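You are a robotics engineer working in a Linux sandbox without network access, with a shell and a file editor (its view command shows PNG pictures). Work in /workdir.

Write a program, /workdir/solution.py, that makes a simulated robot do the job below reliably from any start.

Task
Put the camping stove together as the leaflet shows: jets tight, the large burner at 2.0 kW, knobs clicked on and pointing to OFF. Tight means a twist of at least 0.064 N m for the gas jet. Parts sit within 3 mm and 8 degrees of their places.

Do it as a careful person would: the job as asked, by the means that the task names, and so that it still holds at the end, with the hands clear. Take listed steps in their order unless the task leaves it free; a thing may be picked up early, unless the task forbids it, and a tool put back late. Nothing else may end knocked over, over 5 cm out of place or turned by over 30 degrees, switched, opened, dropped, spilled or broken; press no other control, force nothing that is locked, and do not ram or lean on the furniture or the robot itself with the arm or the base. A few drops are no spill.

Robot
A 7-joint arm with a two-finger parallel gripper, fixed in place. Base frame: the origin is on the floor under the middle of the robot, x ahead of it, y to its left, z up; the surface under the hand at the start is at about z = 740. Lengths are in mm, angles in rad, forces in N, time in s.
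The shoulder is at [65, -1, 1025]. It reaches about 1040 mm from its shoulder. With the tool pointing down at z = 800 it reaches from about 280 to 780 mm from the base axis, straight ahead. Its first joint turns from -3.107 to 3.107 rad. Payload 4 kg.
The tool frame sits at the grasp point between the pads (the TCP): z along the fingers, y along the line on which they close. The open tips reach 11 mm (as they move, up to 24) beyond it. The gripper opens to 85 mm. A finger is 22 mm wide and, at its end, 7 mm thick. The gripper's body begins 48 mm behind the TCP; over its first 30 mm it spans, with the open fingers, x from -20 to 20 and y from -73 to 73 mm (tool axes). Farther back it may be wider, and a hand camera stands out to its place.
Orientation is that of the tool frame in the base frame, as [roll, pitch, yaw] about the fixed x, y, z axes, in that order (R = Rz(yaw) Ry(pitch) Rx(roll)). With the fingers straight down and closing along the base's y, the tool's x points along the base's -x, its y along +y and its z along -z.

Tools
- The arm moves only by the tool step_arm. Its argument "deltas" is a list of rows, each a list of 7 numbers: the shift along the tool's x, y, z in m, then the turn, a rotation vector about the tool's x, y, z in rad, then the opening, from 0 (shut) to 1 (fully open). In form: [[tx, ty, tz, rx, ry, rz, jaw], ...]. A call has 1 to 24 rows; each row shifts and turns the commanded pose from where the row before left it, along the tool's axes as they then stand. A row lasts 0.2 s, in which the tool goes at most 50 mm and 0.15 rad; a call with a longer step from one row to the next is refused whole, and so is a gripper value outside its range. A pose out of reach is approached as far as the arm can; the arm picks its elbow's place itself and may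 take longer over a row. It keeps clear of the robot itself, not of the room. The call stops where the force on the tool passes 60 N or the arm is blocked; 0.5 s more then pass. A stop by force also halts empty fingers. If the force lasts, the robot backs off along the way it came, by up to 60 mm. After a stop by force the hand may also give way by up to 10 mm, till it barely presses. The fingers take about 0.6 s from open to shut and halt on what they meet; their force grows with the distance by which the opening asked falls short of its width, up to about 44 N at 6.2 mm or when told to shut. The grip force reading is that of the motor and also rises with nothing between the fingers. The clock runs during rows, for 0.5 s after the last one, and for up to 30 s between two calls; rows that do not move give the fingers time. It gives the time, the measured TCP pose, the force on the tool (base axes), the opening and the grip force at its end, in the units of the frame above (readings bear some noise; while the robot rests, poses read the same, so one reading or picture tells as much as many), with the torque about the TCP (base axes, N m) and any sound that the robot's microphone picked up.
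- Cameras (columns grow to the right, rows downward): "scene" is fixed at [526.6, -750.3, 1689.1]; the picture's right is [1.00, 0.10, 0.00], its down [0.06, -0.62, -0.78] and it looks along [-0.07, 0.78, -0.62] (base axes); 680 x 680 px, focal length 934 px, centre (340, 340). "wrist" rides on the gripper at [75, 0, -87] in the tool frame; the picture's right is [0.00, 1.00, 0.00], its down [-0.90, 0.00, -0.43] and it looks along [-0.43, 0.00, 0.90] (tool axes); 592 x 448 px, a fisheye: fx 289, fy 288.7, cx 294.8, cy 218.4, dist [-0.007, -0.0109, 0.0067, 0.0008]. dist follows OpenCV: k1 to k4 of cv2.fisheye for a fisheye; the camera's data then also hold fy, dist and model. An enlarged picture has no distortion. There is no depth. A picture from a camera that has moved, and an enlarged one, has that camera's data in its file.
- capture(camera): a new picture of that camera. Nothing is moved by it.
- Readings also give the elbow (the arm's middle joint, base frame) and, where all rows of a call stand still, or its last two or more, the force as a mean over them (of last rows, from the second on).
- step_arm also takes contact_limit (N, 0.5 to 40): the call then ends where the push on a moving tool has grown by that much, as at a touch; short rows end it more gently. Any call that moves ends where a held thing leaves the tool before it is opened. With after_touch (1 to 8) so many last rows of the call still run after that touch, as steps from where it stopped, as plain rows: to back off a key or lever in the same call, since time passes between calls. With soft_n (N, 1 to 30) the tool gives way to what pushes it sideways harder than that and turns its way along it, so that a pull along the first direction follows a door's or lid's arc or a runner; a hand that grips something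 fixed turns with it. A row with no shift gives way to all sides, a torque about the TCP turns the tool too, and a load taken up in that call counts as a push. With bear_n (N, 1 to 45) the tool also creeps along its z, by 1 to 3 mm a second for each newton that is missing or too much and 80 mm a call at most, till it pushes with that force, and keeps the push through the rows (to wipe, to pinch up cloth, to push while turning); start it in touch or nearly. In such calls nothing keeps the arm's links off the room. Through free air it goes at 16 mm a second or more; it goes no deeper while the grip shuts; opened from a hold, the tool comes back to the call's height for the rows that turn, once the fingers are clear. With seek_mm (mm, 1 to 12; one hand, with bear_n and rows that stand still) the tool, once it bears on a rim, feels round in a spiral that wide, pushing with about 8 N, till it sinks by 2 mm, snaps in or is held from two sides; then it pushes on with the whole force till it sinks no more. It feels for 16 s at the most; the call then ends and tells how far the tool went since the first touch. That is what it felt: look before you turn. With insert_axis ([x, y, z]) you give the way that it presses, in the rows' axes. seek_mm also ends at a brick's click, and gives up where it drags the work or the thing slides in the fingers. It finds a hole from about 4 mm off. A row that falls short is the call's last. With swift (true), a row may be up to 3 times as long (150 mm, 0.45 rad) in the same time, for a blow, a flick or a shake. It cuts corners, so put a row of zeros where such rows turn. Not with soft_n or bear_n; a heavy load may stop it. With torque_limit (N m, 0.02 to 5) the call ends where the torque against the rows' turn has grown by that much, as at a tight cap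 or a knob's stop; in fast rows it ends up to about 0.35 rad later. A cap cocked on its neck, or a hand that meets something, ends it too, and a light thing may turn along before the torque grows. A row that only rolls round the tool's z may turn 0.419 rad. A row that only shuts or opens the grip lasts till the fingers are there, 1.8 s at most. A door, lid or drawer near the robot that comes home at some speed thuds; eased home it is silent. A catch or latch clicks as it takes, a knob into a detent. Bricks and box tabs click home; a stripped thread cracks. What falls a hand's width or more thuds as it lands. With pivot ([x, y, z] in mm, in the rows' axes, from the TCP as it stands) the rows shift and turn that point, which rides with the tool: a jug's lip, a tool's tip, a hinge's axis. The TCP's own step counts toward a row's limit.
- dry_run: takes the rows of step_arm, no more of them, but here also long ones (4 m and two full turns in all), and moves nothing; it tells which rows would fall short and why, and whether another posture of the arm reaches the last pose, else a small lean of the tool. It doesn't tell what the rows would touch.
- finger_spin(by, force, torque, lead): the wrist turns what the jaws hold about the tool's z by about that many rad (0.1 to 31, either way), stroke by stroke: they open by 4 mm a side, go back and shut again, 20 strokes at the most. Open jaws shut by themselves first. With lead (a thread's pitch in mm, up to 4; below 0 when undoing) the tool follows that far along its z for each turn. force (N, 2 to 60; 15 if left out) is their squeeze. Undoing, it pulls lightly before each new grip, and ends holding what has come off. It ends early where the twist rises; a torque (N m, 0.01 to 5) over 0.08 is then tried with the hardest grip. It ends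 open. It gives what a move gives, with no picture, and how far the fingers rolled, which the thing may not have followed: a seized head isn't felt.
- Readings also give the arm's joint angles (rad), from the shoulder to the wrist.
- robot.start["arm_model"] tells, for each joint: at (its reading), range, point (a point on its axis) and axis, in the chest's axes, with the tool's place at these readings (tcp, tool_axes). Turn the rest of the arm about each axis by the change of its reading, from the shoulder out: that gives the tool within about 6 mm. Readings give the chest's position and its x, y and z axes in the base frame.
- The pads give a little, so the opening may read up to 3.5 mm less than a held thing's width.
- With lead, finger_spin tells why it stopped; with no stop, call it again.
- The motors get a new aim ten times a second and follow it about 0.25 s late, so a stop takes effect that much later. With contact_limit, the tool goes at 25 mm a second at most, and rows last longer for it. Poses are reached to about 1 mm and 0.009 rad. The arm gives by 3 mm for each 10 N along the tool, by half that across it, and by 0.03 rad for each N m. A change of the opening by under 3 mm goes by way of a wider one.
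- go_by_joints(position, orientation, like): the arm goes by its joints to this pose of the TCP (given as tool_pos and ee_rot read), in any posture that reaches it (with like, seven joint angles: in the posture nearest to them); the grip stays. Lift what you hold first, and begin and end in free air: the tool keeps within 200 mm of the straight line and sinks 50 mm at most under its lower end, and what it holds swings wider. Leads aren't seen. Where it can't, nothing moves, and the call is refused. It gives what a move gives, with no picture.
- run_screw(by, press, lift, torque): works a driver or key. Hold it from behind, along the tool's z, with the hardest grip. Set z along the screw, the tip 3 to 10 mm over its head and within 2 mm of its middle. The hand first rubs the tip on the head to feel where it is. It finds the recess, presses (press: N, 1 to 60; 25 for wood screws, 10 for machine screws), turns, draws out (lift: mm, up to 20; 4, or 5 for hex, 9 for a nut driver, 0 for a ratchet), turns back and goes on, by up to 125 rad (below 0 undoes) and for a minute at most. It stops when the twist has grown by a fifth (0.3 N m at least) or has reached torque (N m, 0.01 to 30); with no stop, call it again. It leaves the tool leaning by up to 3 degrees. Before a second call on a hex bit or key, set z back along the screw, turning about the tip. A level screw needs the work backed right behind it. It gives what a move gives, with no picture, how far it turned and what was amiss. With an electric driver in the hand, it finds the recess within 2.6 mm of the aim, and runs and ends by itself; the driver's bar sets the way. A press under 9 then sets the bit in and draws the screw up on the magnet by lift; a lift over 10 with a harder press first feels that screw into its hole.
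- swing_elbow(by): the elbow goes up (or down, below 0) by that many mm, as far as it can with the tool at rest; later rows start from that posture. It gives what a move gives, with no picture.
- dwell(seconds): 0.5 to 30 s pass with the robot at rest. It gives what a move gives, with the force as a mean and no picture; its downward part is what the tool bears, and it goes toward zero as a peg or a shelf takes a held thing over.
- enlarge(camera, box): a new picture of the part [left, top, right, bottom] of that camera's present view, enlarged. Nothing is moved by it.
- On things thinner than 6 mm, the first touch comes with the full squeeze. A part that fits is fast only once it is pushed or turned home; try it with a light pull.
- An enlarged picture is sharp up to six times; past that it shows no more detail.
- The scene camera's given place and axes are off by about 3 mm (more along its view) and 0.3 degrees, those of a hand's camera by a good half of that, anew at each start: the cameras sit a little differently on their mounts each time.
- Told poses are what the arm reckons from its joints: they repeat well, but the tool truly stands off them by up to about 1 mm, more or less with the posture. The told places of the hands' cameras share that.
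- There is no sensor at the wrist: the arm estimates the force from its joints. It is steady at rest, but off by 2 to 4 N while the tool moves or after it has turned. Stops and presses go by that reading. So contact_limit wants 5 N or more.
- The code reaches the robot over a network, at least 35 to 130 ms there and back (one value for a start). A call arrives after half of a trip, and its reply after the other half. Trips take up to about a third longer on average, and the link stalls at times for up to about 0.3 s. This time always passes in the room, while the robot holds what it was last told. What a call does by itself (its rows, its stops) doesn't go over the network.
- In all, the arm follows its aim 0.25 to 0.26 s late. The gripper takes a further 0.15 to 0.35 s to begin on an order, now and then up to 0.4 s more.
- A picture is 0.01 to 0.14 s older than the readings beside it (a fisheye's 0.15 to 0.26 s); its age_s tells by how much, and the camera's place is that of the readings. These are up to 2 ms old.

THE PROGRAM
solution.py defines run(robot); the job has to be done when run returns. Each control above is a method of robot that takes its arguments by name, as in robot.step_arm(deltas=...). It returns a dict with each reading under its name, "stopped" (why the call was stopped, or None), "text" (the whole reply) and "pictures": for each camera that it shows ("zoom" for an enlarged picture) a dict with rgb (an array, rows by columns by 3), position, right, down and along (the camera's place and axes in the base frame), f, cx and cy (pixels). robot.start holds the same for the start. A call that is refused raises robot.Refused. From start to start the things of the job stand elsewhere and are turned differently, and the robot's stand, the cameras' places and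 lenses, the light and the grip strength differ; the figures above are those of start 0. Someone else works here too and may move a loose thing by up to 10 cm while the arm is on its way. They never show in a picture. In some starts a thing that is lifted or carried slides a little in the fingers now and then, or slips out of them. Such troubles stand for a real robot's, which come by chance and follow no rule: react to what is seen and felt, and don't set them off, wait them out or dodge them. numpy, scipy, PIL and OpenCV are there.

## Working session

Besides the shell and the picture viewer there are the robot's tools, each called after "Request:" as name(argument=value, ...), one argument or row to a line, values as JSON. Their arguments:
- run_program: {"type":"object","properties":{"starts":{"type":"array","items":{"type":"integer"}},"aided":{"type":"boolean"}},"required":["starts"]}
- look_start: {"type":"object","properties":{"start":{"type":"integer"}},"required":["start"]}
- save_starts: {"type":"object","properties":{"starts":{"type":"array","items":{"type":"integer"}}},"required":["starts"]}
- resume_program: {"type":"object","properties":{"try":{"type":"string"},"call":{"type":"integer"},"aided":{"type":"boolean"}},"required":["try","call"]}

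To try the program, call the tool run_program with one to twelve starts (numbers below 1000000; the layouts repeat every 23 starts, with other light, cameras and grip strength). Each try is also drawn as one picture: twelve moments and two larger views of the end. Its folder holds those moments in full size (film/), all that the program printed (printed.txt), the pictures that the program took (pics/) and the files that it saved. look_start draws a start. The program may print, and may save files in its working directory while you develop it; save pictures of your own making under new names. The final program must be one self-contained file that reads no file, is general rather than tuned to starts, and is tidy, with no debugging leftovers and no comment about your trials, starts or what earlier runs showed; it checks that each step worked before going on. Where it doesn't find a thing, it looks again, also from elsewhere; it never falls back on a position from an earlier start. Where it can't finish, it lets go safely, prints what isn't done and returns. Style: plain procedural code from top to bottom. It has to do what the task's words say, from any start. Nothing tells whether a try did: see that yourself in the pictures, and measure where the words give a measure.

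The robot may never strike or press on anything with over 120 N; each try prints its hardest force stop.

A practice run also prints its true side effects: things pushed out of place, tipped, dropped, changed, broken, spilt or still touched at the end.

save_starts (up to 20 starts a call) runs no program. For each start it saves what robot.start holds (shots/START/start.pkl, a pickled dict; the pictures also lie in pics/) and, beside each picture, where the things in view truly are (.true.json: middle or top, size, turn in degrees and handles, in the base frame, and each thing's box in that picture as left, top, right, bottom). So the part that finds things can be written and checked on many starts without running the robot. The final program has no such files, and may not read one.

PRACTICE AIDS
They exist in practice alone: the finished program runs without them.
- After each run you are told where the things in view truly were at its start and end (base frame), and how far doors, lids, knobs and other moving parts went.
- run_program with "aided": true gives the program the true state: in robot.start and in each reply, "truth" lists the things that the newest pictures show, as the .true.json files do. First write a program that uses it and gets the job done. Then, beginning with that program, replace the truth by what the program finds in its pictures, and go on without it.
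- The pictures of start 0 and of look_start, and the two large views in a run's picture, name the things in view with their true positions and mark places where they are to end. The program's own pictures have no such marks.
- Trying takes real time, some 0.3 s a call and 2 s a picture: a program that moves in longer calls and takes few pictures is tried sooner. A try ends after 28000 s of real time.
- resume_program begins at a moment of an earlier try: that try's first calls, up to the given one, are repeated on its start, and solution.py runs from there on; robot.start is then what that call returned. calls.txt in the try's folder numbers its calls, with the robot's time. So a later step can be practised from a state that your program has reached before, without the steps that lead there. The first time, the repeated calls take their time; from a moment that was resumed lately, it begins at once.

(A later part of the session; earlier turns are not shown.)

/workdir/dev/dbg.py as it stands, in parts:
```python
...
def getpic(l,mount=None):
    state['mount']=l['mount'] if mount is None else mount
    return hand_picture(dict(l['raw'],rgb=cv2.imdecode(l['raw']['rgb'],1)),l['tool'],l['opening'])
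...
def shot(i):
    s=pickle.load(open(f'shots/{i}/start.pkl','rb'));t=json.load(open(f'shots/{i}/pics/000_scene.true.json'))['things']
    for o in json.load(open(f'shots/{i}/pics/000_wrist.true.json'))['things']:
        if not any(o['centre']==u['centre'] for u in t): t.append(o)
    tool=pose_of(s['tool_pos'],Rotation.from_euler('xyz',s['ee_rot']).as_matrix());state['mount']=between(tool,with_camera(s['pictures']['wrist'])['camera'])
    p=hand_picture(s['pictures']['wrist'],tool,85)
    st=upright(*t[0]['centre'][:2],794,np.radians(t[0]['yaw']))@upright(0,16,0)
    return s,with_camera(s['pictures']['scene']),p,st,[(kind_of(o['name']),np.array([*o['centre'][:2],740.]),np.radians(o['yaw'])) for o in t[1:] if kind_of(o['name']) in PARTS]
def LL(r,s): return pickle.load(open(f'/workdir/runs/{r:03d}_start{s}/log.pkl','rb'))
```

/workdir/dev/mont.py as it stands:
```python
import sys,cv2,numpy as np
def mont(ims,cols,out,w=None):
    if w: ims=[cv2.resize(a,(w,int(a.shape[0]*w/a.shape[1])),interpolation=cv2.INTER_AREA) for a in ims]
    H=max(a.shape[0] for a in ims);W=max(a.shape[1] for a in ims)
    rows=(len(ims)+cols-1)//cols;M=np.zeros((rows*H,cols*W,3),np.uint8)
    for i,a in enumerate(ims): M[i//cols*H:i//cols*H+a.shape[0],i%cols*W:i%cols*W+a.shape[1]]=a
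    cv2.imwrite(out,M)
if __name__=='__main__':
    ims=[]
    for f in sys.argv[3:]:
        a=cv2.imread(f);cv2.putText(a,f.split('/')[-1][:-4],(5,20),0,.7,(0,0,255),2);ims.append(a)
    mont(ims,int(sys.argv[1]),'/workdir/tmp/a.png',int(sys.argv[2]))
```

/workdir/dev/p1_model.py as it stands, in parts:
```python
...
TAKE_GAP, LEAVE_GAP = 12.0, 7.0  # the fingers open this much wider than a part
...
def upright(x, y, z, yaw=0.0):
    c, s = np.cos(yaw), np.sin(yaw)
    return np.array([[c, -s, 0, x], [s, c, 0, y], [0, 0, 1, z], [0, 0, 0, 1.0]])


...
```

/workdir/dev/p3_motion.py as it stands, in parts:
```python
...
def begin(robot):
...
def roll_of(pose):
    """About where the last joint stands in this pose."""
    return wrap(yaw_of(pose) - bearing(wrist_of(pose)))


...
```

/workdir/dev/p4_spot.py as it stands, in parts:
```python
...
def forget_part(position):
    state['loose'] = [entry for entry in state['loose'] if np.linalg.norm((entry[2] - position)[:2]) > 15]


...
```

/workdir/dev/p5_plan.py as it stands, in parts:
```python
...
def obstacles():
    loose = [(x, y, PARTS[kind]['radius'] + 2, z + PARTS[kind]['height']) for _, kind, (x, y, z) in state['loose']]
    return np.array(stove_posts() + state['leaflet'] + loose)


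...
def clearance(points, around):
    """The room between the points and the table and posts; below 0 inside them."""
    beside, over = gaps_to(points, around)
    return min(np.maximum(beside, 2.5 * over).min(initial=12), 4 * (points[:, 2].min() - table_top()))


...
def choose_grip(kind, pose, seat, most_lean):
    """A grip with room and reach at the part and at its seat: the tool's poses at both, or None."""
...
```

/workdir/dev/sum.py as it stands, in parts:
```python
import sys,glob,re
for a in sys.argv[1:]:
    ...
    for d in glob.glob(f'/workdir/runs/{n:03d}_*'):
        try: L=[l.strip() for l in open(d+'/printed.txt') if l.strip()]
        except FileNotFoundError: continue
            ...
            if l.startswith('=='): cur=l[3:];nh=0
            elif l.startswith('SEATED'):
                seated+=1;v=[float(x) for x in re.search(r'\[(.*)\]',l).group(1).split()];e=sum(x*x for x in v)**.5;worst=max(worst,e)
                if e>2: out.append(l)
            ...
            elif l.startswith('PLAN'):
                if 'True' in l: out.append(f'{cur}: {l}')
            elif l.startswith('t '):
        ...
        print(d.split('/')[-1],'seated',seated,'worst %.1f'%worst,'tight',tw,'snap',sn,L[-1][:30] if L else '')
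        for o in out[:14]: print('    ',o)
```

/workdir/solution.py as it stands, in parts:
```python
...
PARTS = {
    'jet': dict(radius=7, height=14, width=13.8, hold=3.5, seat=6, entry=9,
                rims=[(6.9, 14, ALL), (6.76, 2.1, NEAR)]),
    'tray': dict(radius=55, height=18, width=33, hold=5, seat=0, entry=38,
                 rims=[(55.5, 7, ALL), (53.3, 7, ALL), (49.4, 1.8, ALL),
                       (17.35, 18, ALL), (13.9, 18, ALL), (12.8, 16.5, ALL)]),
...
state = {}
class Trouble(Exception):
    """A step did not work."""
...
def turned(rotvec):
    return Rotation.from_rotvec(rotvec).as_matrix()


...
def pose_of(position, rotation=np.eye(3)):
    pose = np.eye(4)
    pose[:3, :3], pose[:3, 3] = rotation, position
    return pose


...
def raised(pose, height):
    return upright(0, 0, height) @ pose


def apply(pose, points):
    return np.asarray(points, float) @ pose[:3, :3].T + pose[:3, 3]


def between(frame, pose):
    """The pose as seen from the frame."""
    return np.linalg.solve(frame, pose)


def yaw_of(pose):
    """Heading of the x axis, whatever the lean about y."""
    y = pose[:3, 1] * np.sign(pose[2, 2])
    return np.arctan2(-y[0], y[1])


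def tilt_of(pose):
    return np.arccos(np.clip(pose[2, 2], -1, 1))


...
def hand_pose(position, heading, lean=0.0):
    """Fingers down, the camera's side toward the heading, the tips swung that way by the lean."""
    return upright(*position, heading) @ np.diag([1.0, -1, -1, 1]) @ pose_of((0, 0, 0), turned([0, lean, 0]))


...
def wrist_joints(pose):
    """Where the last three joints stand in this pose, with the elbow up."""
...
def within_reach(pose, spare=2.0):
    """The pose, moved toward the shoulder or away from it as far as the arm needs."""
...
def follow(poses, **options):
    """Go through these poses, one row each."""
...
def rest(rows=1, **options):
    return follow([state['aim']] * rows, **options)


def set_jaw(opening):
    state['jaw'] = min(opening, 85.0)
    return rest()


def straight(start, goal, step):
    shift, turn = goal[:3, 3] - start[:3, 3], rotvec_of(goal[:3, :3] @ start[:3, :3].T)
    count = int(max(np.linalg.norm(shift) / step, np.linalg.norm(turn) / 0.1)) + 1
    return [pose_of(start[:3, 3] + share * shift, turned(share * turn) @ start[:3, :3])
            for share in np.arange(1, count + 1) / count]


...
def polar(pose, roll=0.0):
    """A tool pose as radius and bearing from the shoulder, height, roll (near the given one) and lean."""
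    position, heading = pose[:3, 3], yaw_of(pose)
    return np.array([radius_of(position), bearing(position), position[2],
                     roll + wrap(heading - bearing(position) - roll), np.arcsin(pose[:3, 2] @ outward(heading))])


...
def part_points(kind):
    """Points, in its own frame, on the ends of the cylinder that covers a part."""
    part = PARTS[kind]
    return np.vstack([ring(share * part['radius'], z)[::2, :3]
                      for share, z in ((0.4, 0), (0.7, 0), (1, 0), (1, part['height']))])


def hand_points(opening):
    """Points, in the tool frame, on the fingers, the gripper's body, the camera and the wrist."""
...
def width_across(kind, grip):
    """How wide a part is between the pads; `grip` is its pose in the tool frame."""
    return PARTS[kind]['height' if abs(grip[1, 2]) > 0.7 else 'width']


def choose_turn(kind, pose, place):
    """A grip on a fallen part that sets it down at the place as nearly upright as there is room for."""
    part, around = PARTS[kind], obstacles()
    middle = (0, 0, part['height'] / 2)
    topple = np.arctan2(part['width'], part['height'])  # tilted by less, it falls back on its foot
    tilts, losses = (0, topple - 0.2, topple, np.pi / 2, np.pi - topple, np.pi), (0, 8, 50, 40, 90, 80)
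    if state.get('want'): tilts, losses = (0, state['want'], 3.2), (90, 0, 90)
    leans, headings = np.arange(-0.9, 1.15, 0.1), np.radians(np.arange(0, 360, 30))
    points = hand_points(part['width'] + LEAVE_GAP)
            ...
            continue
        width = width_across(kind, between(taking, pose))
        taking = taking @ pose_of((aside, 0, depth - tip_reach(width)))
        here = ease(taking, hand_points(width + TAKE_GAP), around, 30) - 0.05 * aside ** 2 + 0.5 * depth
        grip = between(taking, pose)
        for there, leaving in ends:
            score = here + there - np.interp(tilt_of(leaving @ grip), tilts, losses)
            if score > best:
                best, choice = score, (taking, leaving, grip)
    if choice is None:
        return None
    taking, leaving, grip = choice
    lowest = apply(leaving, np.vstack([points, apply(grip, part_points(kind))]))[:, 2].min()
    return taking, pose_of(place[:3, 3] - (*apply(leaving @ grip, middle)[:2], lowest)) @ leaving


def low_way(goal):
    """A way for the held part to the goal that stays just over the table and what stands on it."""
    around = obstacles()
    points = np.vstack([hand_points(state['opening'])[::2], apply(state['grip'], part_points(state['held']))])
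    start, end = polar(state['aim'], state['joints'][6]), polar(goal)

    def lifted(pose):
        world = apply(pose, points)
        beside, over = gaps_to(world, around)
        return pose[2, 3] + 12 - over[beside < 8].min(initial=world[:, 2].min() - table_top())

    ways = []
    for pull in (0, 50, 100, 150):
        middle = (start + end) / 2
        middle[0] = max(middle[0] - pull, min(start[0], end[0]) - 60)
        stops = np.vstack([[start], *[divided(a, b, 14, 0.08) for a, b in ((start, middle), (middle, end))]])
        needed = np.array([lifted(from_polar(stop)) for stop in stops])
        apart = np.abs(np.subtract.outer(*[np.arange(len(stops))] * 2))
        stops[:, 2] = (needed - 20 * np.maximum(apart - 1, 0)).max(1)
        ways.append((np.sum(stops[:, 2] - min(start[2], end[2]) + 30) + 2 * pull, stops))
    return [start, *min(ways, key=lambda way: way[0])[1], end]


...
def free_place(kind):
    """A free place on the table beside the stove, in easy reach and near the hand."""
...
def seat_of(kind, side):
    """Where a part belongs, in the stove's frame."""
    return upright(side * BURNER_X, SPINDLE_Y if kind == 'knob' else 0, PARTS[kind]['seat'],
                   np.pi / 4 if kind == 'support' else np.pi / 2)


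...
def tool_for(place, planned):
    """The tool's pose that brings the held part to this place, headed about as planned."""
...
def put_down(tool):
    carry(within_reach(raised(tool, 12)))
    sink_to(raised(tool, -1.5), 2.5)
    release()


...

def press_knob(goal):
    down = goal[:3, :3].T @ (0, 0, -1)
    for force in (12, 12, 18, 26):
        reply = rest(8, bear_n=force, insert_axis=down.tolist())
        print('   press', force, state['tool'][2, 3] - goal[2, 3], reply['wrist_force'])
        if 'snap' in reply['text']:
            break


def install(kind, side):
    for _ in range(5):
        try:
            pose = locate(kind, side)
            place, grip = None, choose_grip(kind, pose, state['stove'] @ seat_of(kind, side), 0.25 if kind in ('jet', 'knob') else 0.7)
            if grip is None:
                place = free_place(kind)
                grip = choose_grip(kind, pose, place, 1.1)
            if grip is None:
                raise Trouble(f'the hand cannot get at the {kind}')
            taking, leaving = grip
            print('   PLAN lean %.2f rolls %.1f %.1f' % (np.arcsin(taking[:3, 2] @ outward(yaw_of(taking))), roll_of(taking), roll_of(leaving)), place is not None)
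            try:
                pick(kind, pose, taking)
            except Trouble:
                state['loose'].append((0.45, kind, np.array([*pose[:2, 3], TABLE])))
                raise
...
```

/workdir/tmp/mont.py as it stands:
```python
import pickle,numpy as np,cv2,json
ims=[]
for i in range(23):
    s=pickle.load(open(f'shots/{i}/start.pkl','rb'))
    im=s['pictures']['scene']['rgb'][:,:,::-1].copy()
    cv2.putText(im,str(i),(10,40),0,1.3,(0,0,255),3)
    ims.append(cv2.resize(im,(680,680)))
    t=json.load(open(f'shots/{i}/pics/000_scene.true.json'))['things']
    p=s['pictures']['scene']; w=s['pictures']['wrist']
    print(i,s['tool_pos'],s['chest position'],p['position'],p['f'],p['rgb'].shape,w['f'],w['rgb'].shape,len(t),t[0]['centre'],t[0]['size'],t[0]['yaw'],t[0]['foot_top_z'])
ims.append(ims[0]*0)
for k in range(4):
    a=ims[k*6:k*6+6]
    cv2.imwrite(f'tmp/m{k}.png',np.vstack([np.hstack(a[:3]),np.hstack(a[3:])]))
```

```bash
cd /workdir && python3 - <<'EOF'
exec(open('dev/ed.py').read())
sub(P[3],"heard=state.get('heard', '') + str(reply.get('heard', '')))","has_snapped=state.get('has_snapped') or 'snap' in reply['text'])")
cut(P[7],"def press_knob():","def is_seated",'''def press_knob(goal):
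    down = state['aim'][:3, :3].T @ (0, 0, -1)
    for force in (12, 12, 18, 26):
        if not state['has_snapped']:
            rest(8, bear_n=force, insert_axis=down.tolist())
    if not state['has_snapped'] and state['tool'][2, 3] > goal[2, 3] + 1:
        raise Trouble('the knob does not click on')


''')
sub(P[7],"        press_knob()\n","        press_knob(goal)\n")
sub(P[7],"state['heard'] = ''","state['has_snapped'] = False")
sub(P[7],'''            place = free_place(kind)
            put_down(tool_for(place, hand_pose((0, 0, 0), yaw_of(place))))
''','''            place, (roll, lean) = free_place(kind), polar(state['aim'])[3:]
            put_down(lowered_to(place, hand_pose((0, 0, 0), yaw_of(place) + roll, lean), kind, state['grip']))
''')
cut(P[5],'''    if choice is None:
        return None
    taking, leaving, grip = choice''',"def low_way",'''    if choice is None or kind == 'support':
        raise Trouble(f'the hand cannot get at the {kind}')
    taking, leaving = choice
    return taking, lowered_to(place, leaving, kind, between(taking, pose))


''')
sub(P[5],"best, choice = score, (taking, leaving, grip)","best, choice = score, (taking, leaving)")
sub(P[5],'''def choose_turn(''','''def lowered_to(place, tool, kind, grip):
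    """The tool, shifted so that the part is over the place and either it or a finger is on the table."""
    lowest = apply(tool, np.vstack([hand_points(width_across(kind, grip)), apply(grip, part_points(kind))]))[:, 2].min()
    x, y, _ = apply(tool @ grip, (0, 0, PARTS[kind]['height'] / 2))
    return pose_of(place[:3, 3] - (x, y, lowest)) @ tool


def choose_turn(''')
EOF
cat > dev/logwrap.py <<'EOF'


# ---- development logging
import pickle as _pk, time as _tm, sys as _sys, builtins as _bi
_LOG=[];_OUT=open('dev.txt','w');_DEV=dict(drop=[],rng=None,j=np.zeros(7),elbow=9999)
def _p(*a): _bi.print(*a,file=_OUT,flush=True)
def print(*a): _p('SAY',*a);_bi.print(*a)
_hp=hand_picture
def hand_picture(raw,tool,opening):
    p=_hp(raw,tool,opening);p['n']=len(_LOG)
    _LOG.append(dict(raw={k:(cv2.imencode('.png',v)[1] if k=='rgb' else v) for k,v in raw.items()},tool=tool,opening=opening,tag=state.get('tag'),mount=state['mount'],fits=[],stove=state.get('stove'),fitted=list(state['fitted']),loose=list(state['loose']),leaflet=state['leaflet'],truth=state.get('truth')))
    return p
def _d(T): return 'None' if T is None else '%.2f %.2f %.2f yaw %.1f tilt %.1f'%(*T[:3,3],np.degrees(yaw_of(T)),np.degrees(tilt_of(T)))
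_fit=fit
def fit(pictures,edges,guess,spread,frame=None):
    T,q=_fit(pictures,edges,guess,spread,frame);f=_sys._getframe(1)
    while f.f_code.co_name in ('fit_part','measure_part','<listcomp>'): f=f.f_back
    who=f.f_code.co_name
    if who=='fit_fallen': return T,q
    if 'n' in pictures[-1]:
        _LOG[pictures[-1]['n']]['fits'].append(dict(pics=[p['n'] for p in pictures],free=[np.packbits(p['free']) for p in pictures],edges=edges,guess=guess,spread=spread,frame=frame,T=T,q=q,who=who))
    _p('      fit',who,[p.get('n') for p in pictures],_d(T),'d',np.round(T[:3,3]-guess[:3,3],1),'q %.2f'%q)
    return T,q
_read=read
_STD={'text','clock','tool_pos','ee_rot','wrist_force','ft_torque','opening','gripper_force','joint angles','elbow',"joints allow a turn about the tool's z of",'chest position','chest axes','truth','pictures','mean force'}
def read(r):
    x=[l[:150] for l in r['text'].split('\n') if l.split(':')[0] not in _STD]
    x=[l.split(': the force on the tool changed')[0] for l in x]
    if x: _p('      t',r['clock'],r['tool_pos'],'F',r['wrist_force'],'o',r['opening'],x)
    _DEV['j']=np.maximum(_DEV['j'],np.abs(r['joint angles']));_DEV['elbow']=min(_DEV['elbow'],r['elbow'][2]);_DEV['clock']=r['clock']
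    return _read(r)
def _wrap(name,after=None,before=None):
    f=globals()[name]
    def g(*a,**k):
        if before: before(*a,**k)
        r=f(*a,**k)
        if after: after(r,*a,**k)
        return r
    globals()[name]=g
def _inst(kind,side):
    _p('==',kind,side);_DEV['j']=np.zeros(7);_DEV['elbow']=9999
    _DEV['drop']=[1] if _DEV['rng'].random()<_DROP else []
_wrap('install',before=_inst,after=lambda r,*a:_p('   joints',_DEV['j'].round(1),_DEV['elbow'],_DEV['clock']))
def _plan(r,kind,*a): _p('   PLAN',None if r is None else [(polar(t)[3:].round(2).tolist(),wrist_joints(t).round(1).tolist()) for t in r],'direct' if len(a)==3 and a[2]<1 else 'OTHER')
_wrap('choose_grip',_plan);_wrap('choose_turn',_plan)
_wrap('sink_to',lambda r,g,s:s<2 and _p('   height %.1f'%(r-1.5),((g-state['tool'])@state['grip'])[:2,3].round(1)))
def _seated(r,kind,side):
    e=None if r is None else between(state['stove']@seat_of(kind,side),r)
    _p('   SEATED' if _sys._getframe(2).f_code.co_name=='move_part' else '   FINAL',kind,side,'[9 9 9]' if r is None else '%s tilt %.1f yaw %.1f'%(e[:3,3].round(2),np.degrees(tilt_of(e)),np.degrees(yaw_of(e))))
_wrap('pose_on_seat',_seated)
def _fallen(r,pics,kind,point):
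    c=point if r is None else apply(r,(0,0,PARTS[kind]['height']/2))
    t={(o['name'],tuple(o['centre']),o['tilt']) for p in pics for o in _LOG[p['n']]['truth'] or [] if kind.split()[-1] in o['name']}
    t=sorted(t,key=lambda o:np.linalg.norm(c-o[1]))
    _LOG[pics[-1]['n']]['fallen']=dict(pics=[p['n'] for p in pics],kind=kind,point=point,T=r,truth=t)
    _p('FALLEN',pics[-1]['n'],None if r is None else (c.round().tolist(),round(np.degrees(tilt_of(r)))),'at',apply(np.linalg.inv(state['stove']),c).round().tolist(),'true',[o[1:] for o in t[:1 if r is not None else 2]])
_wrap('fit_fallen',_fallen)
_wrap('look_over_the_table',lambda r:_p('[(',[(round(float(s),2),k,p[:2].round().tolist()) for s,k,p in state['loose']],len(state['leaflet'])))
_go=go
def go(poses):
    if _DEV['drop'] and state['held'] and _sys._getframe(2).f_code.co_name=='carry':
        _DEV['drop'].pop();rng=_DEV['rng'];kind=state['held']
        z=np.array([p[2,3] for p in poses]);w=0.15+(z>z[0]+15);n=rng.choice(len(z),p=w/w.sum())
        follow(poses[:n+1])
        if z[n]>z[0]+15 and kind not in ('tray','support') and rng.random()<0.6:
            tip=state['aim']@pose_of((0,0,20))@pose_of((0,0,0),turned([0,rng.uniform(.2,.6),0]))@pose_of((0,0,-20))
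            follow(straight(state['aim'],raised(tip,15),10))
        state['held']=None;set_jaw(state['width']+8);_p('DROP',between(state['stove'],state['tool']@state['grip'])[:3,3].round())
        follow(straight(state['aim'],within_reach(raised(state['aim'],30)),10));set_jaw(0);state['held']=kind
        raise Trouble('test drop')
    _go(poses)
class _Robot:
    def __init__(s,r): s.r=r;s.start=r.start;s.Refused=r.Refused
    def __getattr__(s,n):
        def f(**k):
            try: r=getattr(s.r,n)(**k)
            except s.Refused as e: _p('REFUSED',n,e);raise
            if n=='go_by_joints': _p('untwist',state['joints'],r['joint angles'])
            if n in ('enlarge','capture'): state['truth']=r.get('truth')
            return r
        return f
_run=run
def run(robot):
    t=_tm.time();_DEV['rng']=np.random.default_rng(int(robot.start['pictures']['scene']['rgb'].sum())+_SEED)
    try: _run(_Robot(robot))
    finally:
        _pk.dump(_LOG,open('log.pkl','wb'));_p('real time',round(_tm.time()-t))
EOF
cat > dev/build.sh <<'EOF'
#!/bin/sh
# usage: build.sh [drop probability] [seed]
cd /workdir; (cat dev/p[0-9]_*.py dev/logwrap.py; echo "_DROP=${1:-0};_SEED=${2:-0}") > solution.py; python3 -m pyflakes solution.py 2>/dev/null | grep -v "redefinition"; python3 -c "import solution"
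EOF
python3 - <<'EOF'
s=open('/workdir/dev/sum.py').read()
s=s.replace("'/printed.txt'","'/dev.txt'").replace("if 'True' in l:","if 'OTHER' in l:").replace("r'mount|\\[\\(|press 12|real time'","r'joints|\\[\\(|real time|SAY Trying again: test drop|SAY The stove is'")
s=s.replace("l.startswith('SEATED'):\n                seated+=1;","l.startswith(('SEATED','FINAL')):\n                seated+=l[0]=='S';").replace("out[:14]","out[:int(os.environ.get('N',14))]").replace("import sys,","import os,sys,")
open('/workdir/dev/sum.py','w').write(s)
EOF
sh dev/build.sh; cat tmp/s4.py
```

```text
exec(open('dev/dbg.py').read())
class R: pass
JOBS=[(k,s) for k in('jet','tray','tube') for s in(-1,1)]+[('large crown',-1),('small crown',1),('large cap',-1),('small cap',1)]+[(k,s) for k in('support','knob') for s in(-1,1)]
for i in range(23):
    s,sc,wr,st,parts=shot(i);r=R();r.start=s;begin(r);state['stove']=st
    state['loose']=[(1,k,p) for k,p,_ in parts];out=[];t=time.time()
    rmin=min(np.linalg.norm((p-state['shoulder'])[:2]) for _,p,_ in parts)
    for k,side in JOBS:
        c=sorted([x for x in parts if x[0]==k],key=lambda x:-side*apply(np.linalg.inv(st),x[1])[0])[0]
        forget_part(c[1]);pose=upright(*c[1],c[2]+(np.pi/4 if k=='support' else np.pi/2))
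        g=choose_grip(k,pose,st@seat_of(k,side))
        if g is None: out.append(f'{k}{side} NONE')
        else:
            lean=np.arcsin(g[0][:3,2]@outward(yaw_of(g[0])));w=PARTS[k]['width'];ob=obstacles()
            c1,c2=clearance(apply(g[0],hand_points(w+TAKE_GAP)),ob),clearance(apply(g[1],hand_points(w+LEAVE_GAP)),ob)
            if abs(lean)>.2 or min(c1,c2)<5 or i==0 or (k=='jet' and abs(lean)>.01): out.append('%s%d L%.2f r%.1f,%.1f c%.0f,%.0f'%(k,side,lean,roll_of(g[0]),roll_of(g[1]),c1,c2))
        state['fitted'].append((k,side,seat_of(k,side)))
    print(i,round(rmin),state['shoulder'],'%.0fs'%(time.time()-t),' | '.join(out))
```

```bash
cd /workdir && cat > tmp/s4.py <<'EOF'
exec(open('dev/dbg.py').read())
class R: pass
for i in range(23):
    s,sc,wr,st,parts=shot(i);r=R();r.start=s;begin(r);state['stove']=st
    state['loose']=[(1,k,p) for k,p,_ in parts];out=[];t=time.time()
    for k,side in STEPS:
        c=sorted([x for x in parts if x[0]==k],key=lambda x:-side*apply(np.linalg.inv(st),x[1])[0])[0]
        forget_part(c[1]);pose=upright(*c[1],c[2]+(np.pi/4 if k=='support' else np.pi/2))
        most=0.25 if k in ('jet','knob') else .7
        g=choose_grip(k,pose,st@seat_of(k,side),most)
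        if g is None:
            state['tool']=raised(pose,120);place=free_place(k);g=choose_grip(k,pose,place,1.1)
            g2=choose_grip(k,place,st@seat_of(k,side),most)
            out.append(f'{k}{side} RELOC {between(st,place)[:2,3]} {g is not None} {g2 is not None}')
        if g is not None:
            lean=polar(g[0])[4];w=PARTS[k]['width'];ob=obstacles()
            c1,c2=clearance(apply(g[0],hand_points(w+TAKE_GAP)),ob),clearance(apply(g[1],hand_points(w+LEAVE_GAP)),ob)
            tw=max(abs(wrist_joints(x)[0]) for x in g)
            if abs(lean)>.45 or min(c1,c2)<3 or tw>.3 or (k=='jet' and abs(lean)>.01): out.append('%s%d L%.2f r%.1f,%.1f c%.0f,%.0f tw%.1f'%(k,side,lean,roll_of(g[0]),roll_of(g[1]),c1,c2,tw))
        state['fitted'].append((k,side,seat_of(k,side)))
    print(i,'%.0fs'%(time.time()-t),' | '.join(out))
EOF
python3 tmp/s4.py
```

```text
0 12s knob1 L0.18 r-1.0,0.4 c3,11 tw0.5
1 9s jet-1 L0.12 r-0.0,-0.0 c12,8 tw0.0 | support1 L0.30 r0.3,-0.9 c12,10 tw0.3
2 7s support-1 L0.54 r0.4,0.6 c12,10 tw0.6
3 9s knob-1 RELOC [-260. -171.] True True
4 8s 
5 7s jet1 L0.06 r0.0,0.1 c10,8 tw0.0 | support-1 L0.42 r-0.6,0.7 c12,10 tw0.4
6 8s support1 L0.42 r-0.9,-1.0 c12,10 tw0.5
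7 7s 
8 7s 
9 8s support-1 L0.48 r-0.6,0.6 c12,10 tw0.6
10 8s jet-1 L0.06 r0.7,-0.0 c6,8 tw0.1 | support-1 L0.42 r0.8,0.7 c12,10 tw0.5 | knob1 RELOC [ 260. -171.] True True
11 6s jet-1 L0.12 r0.8,-0.1 c12,8 tw0.2 | jet1 L0.06 r-0.5,-0.0 c12,8 tw0.1 | support-1 L0.54 r0.8,0.7 c12,10 tw0.6 | support1 L0.42 r-0.1,1.0 c12,10 tw0.4
12 8s large cap-1 L0.48 r-0.0,0.1 c12,5 tw0.1 | knob-1 RELOC [-260. -171.] True True
13 8s 
14 9s support1 L0.36 r0.2,-0.9 c12,10 tw0.4
15 9s 
16 8s 
17 8s support-1 L0.36 r0.7,0.7 c12,10 tw0.3 | support1 L0.42 r0.8,-0.9 c12,10 tw0.5
18 8s 
19 8s 
20 8s 
21 9s jet-1 L0.06 r0.7,0.0 c12,8 tw0.1 | support-1 L0.48 r0.8,0.6 c12,10 tw0.5
22 10s support-1 L0.48 r0.3,0.6 c12,10 tw0.6
```

```bash
cd /workdir && cat > tmp/c6.py <<'EOF'
exec(open('dev/dbg.py').read())
from itertools import groupby
for s in (0,3,17):
    Ls=[l for l in LL(15,s) if l['tag'] and l['raw'].get('model')!='fisheye']
    for key,g in groupby(Ls,lambda l:l['tag'][:2]):
        g=list(g);kind,want,pose=g[0]['tag'];state['stove']=g[0]['stove']
        pics=[getpic(l) for l in g];h=PARTS[kind]['height'];t=time.time()
        T=fit_fallen(pics,kind,np.array([*pose[:2,3]+(17,-22),750]))
        print(key,None if T is None else (apply(T,(0,0,h/2)),round(np.degrees(tilt_of(T))),round(T[:3,2]@pose[:3,2],2)),'%.0fs'%(time.time()-t))
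EOF
python3 tmp/c6.py
```

```text
('jet', 1.5707963267948966) None 5s
('jet', 3.14) (array([564.07, 106.14, 747.98]), 88, np.float64(0.89)) 14s
('small crown', 1.5707963267948966) (array([ 28.73, 693.39, 760.62]), 90, np.float64(1.0)) 24s
('tube', 1.5707963267948966) (array([497.67, 194.09, 750.73]), 90, np.float64(1.0)) 19s
('tube', 3.14) (array([503.12, 201.72, 752.57]), 0, np.float64(-1.0)) 18s
('small cap', 1.5707963267948966) (array([689.63, 134.01, 760.28]), 90, np.float64(1.0)) 20s
('small cap', 3.14) (array([698.02, 143.57, 747.12]), 180, np.float64(1.0)) 25s
('large cap', 1.5707963267948966) (array([723.  ,  85.3 , 768.24]), 90, np.float64(1.0)) 22s
```

```bash
cd /workdir && sh dev/build.sh 0.5 0
```

```text
(no output)
```

Request:
run_program(
  starts=[8,9,11,14,16,21],
  aided=true,
)

```text
start 8: the program ran to its end; ended at 1146 s after 408 calls; force stops 0; side effects: none; picture: runs/016_start8/film.png
truly, at the start (base frame, mm): stove body middle [344.0, 471.0, 786.0], turned -44.0 degrees; drip tray middle [93.0, 648.0, 749.0], turned 37.0 degrees; mixing tube middle [59.0, 489.0, 753.0], turned -104.0 degrees; large burner crown middle [591.0, 175.0, 748.0], turned 105.0 degrees; large burner cap middle [-48.0, 771.0, 748.0], turned 75.0 degrees; pan support middle [179.0, 789.0, 775.0], turned -35.0 degrees; drip tray middle [464.0, 204.0, 749.0], turned -133.0 degrees; mixing tube middle [208.0, 361.0, 753.0], turned 92.0 degrees; small burner crown middle [-26.0, 677.0, 748.0], turned 49.0 degrees; small burner cap middle [489.0, 48.0, 748.0], turned 125.0 degrees; pan support middle [620.0, 360.0, 775.0], turned 133.0 degrees; gas jet middle [246.0, 318.0, 747.0], turned 147.0 degrees; control knob middle [110.0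, 439.0, 750.0], turned 73.0 degrees; gas jet middle [225.0, 285.0, 747.0], turned 146.0 degrees; control knob middle [314.0, 266.0, 750.0], turned 24.0 degrees
truly, at the end (base frame, mm): stove body middle [344.0, 471.0, 786.0], turned -44.0 degrees; drip tray middle [291.0, 543.0, 803.0], turned -44.0 degrees; large burner crown middle [291.0, 543.0, 828.0], turned 151.0 degrees; large burner cap middle [291.0, 543.0, 838.0], turned -6.0 degrees; pan support middle [179.0, 789.0, 775.0], turned -35.0 degrees; drip tray middle [417.0, 421.0, 803.0], turned -44.0 degrees; mixing tube middle [417.0, 421.0, 813.0], turned 64.0 degrees; small burner crown middle [425.0, 399.0, 815.0], turned -13.0 degrees; small burner cap middle [430.0, 386.0, 817.0], turned 176.0 degrees; pan support middle [620.0, 360.0, 775.0], turned 133.0 degrees; control knob middle [110.0, 439.0, 750.0], turned 73.0 degrees; gas jet middle [417.0, 420.0, 807.0], turned 83.0 degrees; control knob middle [314.0, 266.0, 750.0], turned 24.0 degrees
Trying again: test drop.
Trying again: test drop.
Trying again: test drop.
Trying again: test drop.
Trying again: test drop.
Trying again: row 1 steps farther than a row can; nothing moved.
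Trying again: row 1 steps farther than a row can; nothing moved.
Trying again: row 1 steps farther than a row can; nothing moved.
Trying again: row 1 steps farther than a row can; nothing moved.
Trying again: row 1 steps farther than a row can; nothing moved.
Trying again: row 1 steps farther than a row can; nothing moved.
Trying again: row 1 steps farther than a row can; nothing moved.
Trying again: row 1 steps farther than a row can; nothing moved.
Stopped: the small cap could not be fitted.
Not done: right small cap, left support, right support, left knob, right knob.

start 9: the program ran to its end; ended at 1977 s after 609 calls; force stops 0; side effects: none; picture: runs/016_start9/film.png
truly, at the start (base frame, mm): stove body middle [407.0, 484.0, 786.0], turned -46.0 degrees; drip tray middle [157.0, 639.0, 749.0], turned 49.0 degrees; mixing tube middle [268.0, 383.0, 753.0], turned -76.0 degrees; large burner crown middle [648.0, 96.0, 748.0], turned -112.0 degrees; large burner cap middle [337.0, 755.0, 748.0], turned 172.0 degrees; pan support middle [191.0, 848.0, 775.0], turned 10.0 degrees; drip tray middle [498.0, 176.0, 749.0], turned -135.0 degrees; mixing tube middle [519.0, 61.0, 753.0], turned -44.0 degrees; small burner crown middle [127.0, 496.0, 748.0], turned 111.0 degrees; small burner cap middle [709.0, 173.0, 748.0], turned -14.0 degrees; pan support middle [646.0, 297.0, 775.0], turned 42.0 degrees; gas jet middle [201.0, 484.0, 747.0], turned -83.0 degrees; control knob middle [44.0, 579.0, 750.0], turned 12.0 degrees; gas jet middle [248.0, 337.0, 747.0], turned -177.0 degrees; control knob middle [409.0, 240.0, 750.0], turned -42.0 degrees
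truly, at the end (base frame, mm): stove body middle [406.0, 484.0, 786.0], turned -46.0 degrees; drip tray middle [356.0, 557.0, 803.0], turned -42.0 degrees; mixing tube middle [355.0, 557.0, 813.0], turned -82.0 degrees; large burner crown middle [355.0, 557.0, 828.0], turned -15.0 degrees; large burner cap middle [355.0, 558.0, 838.0], turned 28.0 degrees; pan support middle [355.0, 558.0, 829.0], turned 44.0 degrees; drip tray middle [477.0, 431.0, 803.0], turned -41.0 degrees; mixing tube middle [478.0, 431.0, 813.0], turned 142.0 degrees; small burner crown middle [478.0, 431.0, 828.0], turned 84.0 degrees; small burner cap middle [478.0, 431.0, 838.0], turned 10.0 degrees; pan support middle [599.0, 390.0, 798.0], turned 102.0 degrees; control knob middle [44.0, 579.0, 750.0], turned 12.0 degrees; control knob middle [409.0, 240.0, 750.0], turned -42.0 degrees
Trying again: test drop.
Trying again: test drop.
Trying again: test drop.
Trying again: the large cap slipped.
Trying again: the support slipped.
Trying again: test drop.
Stopped: no loose support was found.
Not done: right support, left knob, right knob.

start 11: the program ran to its end; ended at 1287 s after 535 calls; force stops 0; side effects: none; picture: runs/016_start11/film.png
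truly, at the start (base frame, mm): stove body middle [485.0, 556.0, 786.0], turned -45.0 degrees; drip tray middle [220.0, 665.0, 749.0], turned 22.0 degrees; mixing tube middle [368.0, 421.0, 753.0], turned -56.0 degrees; large burner crown middle [721.0, 200.0, 748.0], turned 88.0 degrees; large burner cap middle [70.0, 707.0, 748.0], turned 59.0 degrees; pan support middle [338.0, 810.0, 775.0], turned -116.0 degrees; drip tray middle [598.0, 256.0, 749.0], turned -130.0 degrees; mixing tube middle [653.0, 408.0, 753.0], turned 159.0 degrees; small burner crown middle [117.0, 839.0, 748.0], turned 78.0 degrees; small burner cap middle [641.0, 114.0, 748.0], turned -70.0 degrees; pan support middle [817.0, 415.0, 775.0], turned -110.0 degrees; gas jet middle [319.0, 436.0, 747.0], turned 139.0 degrees; control knob middle [250.0, 503.0, 750.0], turned 162.0 degrees; gas jet middle [296.0, 462.0, 747.0], turned -92.0 degrees; control knob middle [451.0, 301.0, 750.0], turned 54.0 degrees
truly, at the end (base frame, mm): stove body middle [485.0, 556.0, 786.0], turned -45.0 degrees; drip tray middle [433.0, 628.0, 803.0], turned -45.0 degrees; mixing tube middle [433.0, 628.0, 813.0], turned -70.0 degrees; large burner crown middle [433.0, 628.0, 828.0], turned 123.0 degrees; large burner cap middle [433.0, 628.0, 838.0], turned 24.0 degrees; pan support middle [433.0, 628.0, 829.0], turned -135.0 degrees; drip tray middle [557.0, 504.0, 803.0], turned -44.0 degrees; mixing tube middle [558.0, 504.0, 813.0], turned -125.0 degrees; small burner crown middle [558.0, 503.0, 828.0], turned 38.0 degrees; small burner cap middle [557.0, 503.0, 838.0], turned -54.0 degrees; pan support middle [558.0, 504.0, 829.0], turned 135.0 degrees; control knob middle [363.0, 558.0,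 806.0], turned -44.0 degrees; control knob middle [487.0, 434.0, 806.0], turned -45.0 degrees
Trying again: test drop.
Trying again: test drop.
Trying again: test drop.
Trying again: test drop.
Trying again: test drop.
Trying again: test drop.
Trying again: row 1 steps farther than a row can; nothing moved.
The stove is assembled.

start 14: the program ran to its end; ended at 1275 s after 547 calls; force stops 0; side effects: none; picture: runs/016_start14/film.png
truly, at the start (base frame, mm): stove body middle [445.0, 443.0, 786.0], turned -46.0 degrees; drip tray middle [145.0, 605.0, 749.0], turned 42.0 degrees; mixing tube middle [265.0, 371.0, 753.0], turned 16.0 degrees; large burner crown middle [739.0, 198.0, 748.0], turned 70.0 degrees; large burner cap middle [153.0, 759.0, 748.0], turned -145.0 degrees; pan support middle [290.0, 708.0, 775.0], turned -138.0 degrees; drip tray middle [612.0, 237.0, 749.0], turned -125.0 degrees; mixing tube middle [390.0, 266.0, 753.0], turned -34.0 degrees; small burner crown middle [110.0, 846.0, 748.0], turned 139.0 degrees; small burner cap middle [668.0, 112.0, 748.0], turned 89.0 degrees; pan support middle [811.0, 355.0, 775.0], turned -10.0 degrees; gas jet middle [276.0, 323.0, 747.0], turned 158.0 degrees; control knob middle [214.0, 526.0, 750.0], turned 35.0 degrees; gas jet middle [335.0, 348.0, 747.0], turned 106.0 degrees; control knob middle [556.0, 139.0, 750.0], turned -104.0 degrees
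truly, at the end (base frame, mm): stove body middle [445.0, 443.0, 786.0], turned -46.0 degrees; drip tray middle [394.0, 516.0, 803.0], turned -46.0 degrees; large burner crown middle [395.0, 517.0, 828.0], turned 116.0 degrees; large burner cap middle [394.0, 516.0, 838.0], turned -160.0 degrees; pan support middle [394.0, 516.0, 829.0], turned -136.0 degrees; drip tray middle [516.0, 390.0, 803.0], turned -46.0 degrees; mixing tube middle [517.0, 389.0, 813.0], turned -31.0 degrees; small burner crown middle [516.0, 390.0, 828.0], turned 93.0 degrees; small burner cap middle [516.0, 390.0, 838.0], turned -177.0 degrees; pan support middle [516.0, 389.0, 829.0], turned -46.0 degrees; control knob middle [445.0, 320.0, 806.0], turned -46.0 degrees; control knob middle [323.0, 447.0, 806.0], turned -46.0 degrees
Trying again: test drop.
Trying again: test drop.
Trying again: test drop.
Trying again: the large crown slipped.
Trying again: test drop.
Trying again: test drop.
The stove is assembled.

start 16: the program ran to its end; ended at 1062 s after 444 calls; force stops 0; side effects: none; picture: runs/016_start16/film.png
truly, at the start (base frame, mm): stove body middle [425.0, 490.0, 786.0], turned -46.0 degrees; drip tray middle [164.0, 635.0, 749.0], turned -29.0 degrees; mixing tube middle [108.0, 538.0, 753.0], turned -57.0 degrees; large burner crown middle [609.0, 53.0, 748.0], turned -75.0 degrees; large burner cap middle [6.0, 761.0, 748.0], turned -18.0 degrees; pan support middle [278.0, 763.0, 775.0], turned -70.0 degrees; drip tray middle [560.0, 230.0, 749.0], turned -130.0 degrees; mixing tube middle [216.0, 442.0, 753.0], turned 48.0 degrees; small burner crown middle [-82.0, 690.0, 748.0], turned -139.0 degrees; small burner cap middle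 [738.0, 143.0, 748.0], turned 148.0 degrees; pan support middle [727.0, 294.0, 775.0], turned 46.0 degrees; gas jet middle [156.0, 423.0, 747.0], turned 80.0 degrees; control knob middle [303.0, 364.0, 750.0], turned 163.0 degrees; gas jet middle [402.0, 289.0, 747.0], turned -157.0 degrees; control knob middle [411.0, 188.0, 750.0], turned 125.0 degrees
truly, at the end (base frame, mm): stove body middle [425.0, 490.0, 786.0], turned -46.0 degrees; drip tray middle [374.0, 563.0, 803.0], turned -46.0 degrees; large burner crown middle [375.0, 564.0, 828.0], turned -21.0 degrees; large burner cap middle [374.0, 564.0, 838.0], turned -63.0 degrees; pan support middle [374.0, 563.0, 829.0], turned -46.0 degrees; drip tray middle [496.0, 436.0, 803.0], turned -45.0 degrees; small burner crown middle [496.0, 437.0, 828.0], turned 167.0 degrees; small burner cap middle [496.0, 437.0, 838.0], turned 109.0 degrees; pan support middle [496.0, 437.0, 829.0], turned 134.0 degrees; control knob middle [303.0, 494.0, 806.0], turned -45.0 degrees; control knob middle [425.0, 367.0, 806.0], turned -47.0 degrees
Trying again: test drop.
Trying again: test drop.
Trying again: test drop.
Trying again: test drop.
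Trying again: test drop.
The stove is assembled.

start 21: the program ran to its end; ended at 1868 s after 744 calls; force stops 0; side effects: none; picture: runs/016_start21/film.png
truly, at the start (base frame, mm): stove body middle [457.0, 548.0, 786.0], turned -47.0 degrees; drip tray middle [179.0, 677.0, 749.0], turned -47.0 degrees; mixing tube middle [212.0, 488.0, 753.0], turned 108.0 degrees; large burner crown middle [625.0, 116.0, 748.0], turned 131.0 degrees; large burner cap middle [105.0, 804.0, 748.0], turned -42.0 degrees; pan support middle [302.0, 803.0, 775.0], turned 65.0 degrees; drip tray middle [590.0, 260.0, 749.0], turned 178.0 degrees; mixing tube middle [383.0, 400.0, 753.0], turned 31.0 degrees; small burner crown middle [37.0, 621.0, 748.0], turned 157.0 degrees; small burner cap middle [686.0, 178.0, 748.0], turned -70.0 degrees; pan support middle [747.0, 366.0, 775.0], turned 98.0 degrees; gas jet middle [250.0, 460.0, 747.0], turned 17.0 degrees; control knob middle [318.0, 429.0, 750.0], turned -98.0 degrees; gas jet middle [454.0, 268.0, 747.0], turned -74.0 degrees; control knob middle [409.0, 320.0, 750.0], turned 117.0 degrees
truly, at the end (base frame, mm): stove body middle [456.0, 545.0, 786.0], turned -46.0 degrees; drip tray middle [406.0, 619.0, 803.0], turned -46.0 degrees; large burner crown middle [406.0, 619.0, 828.0], turned -176.0 degrees; large burner cap middle [406.0, 620.0, 838.0], turned -78.0 degrees; pan support middle [405.0, 619.0, 829.0], turned 44.0 degrees; drip tray middle [527.0, 492.0, 803.0], turned -46.0 degrees; mixing tube middle [527.0, 492.0, 813.0], turned 35.0 degrees; small burner crown middle [527.0, 492.0, 828.0], turned 121.0 degrees; small burner cap middle [527.0, 492.0, 838.0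], turned -56.0 degrees; pan support middle [527.0, 492.0, 829.0], turned 134.0 degrees; control knob middle [334.0, 550.0, 806.0], turned -46.0 degrees; control knob middle [455.0, 423.0, 806.0], turned -46.0 degrees
Trying again: test drop.
Trying again: the jet is stuck.
Trying again: the jet is stuck.
Trying again: the jet is stuck.
Trying again: test drop.
Trying again: test drop.
Trying again: test drop.
Trying again: test drop.
Trying again: test drop.
Trying again: row 1 steps farther than a row can; nothing moved.
Trying again: row 1 steps farther than a row can; nothing moved.
Trying again: the knob is no longer where it was seen.
Trying again: test drop.
The stove is assembled.
```

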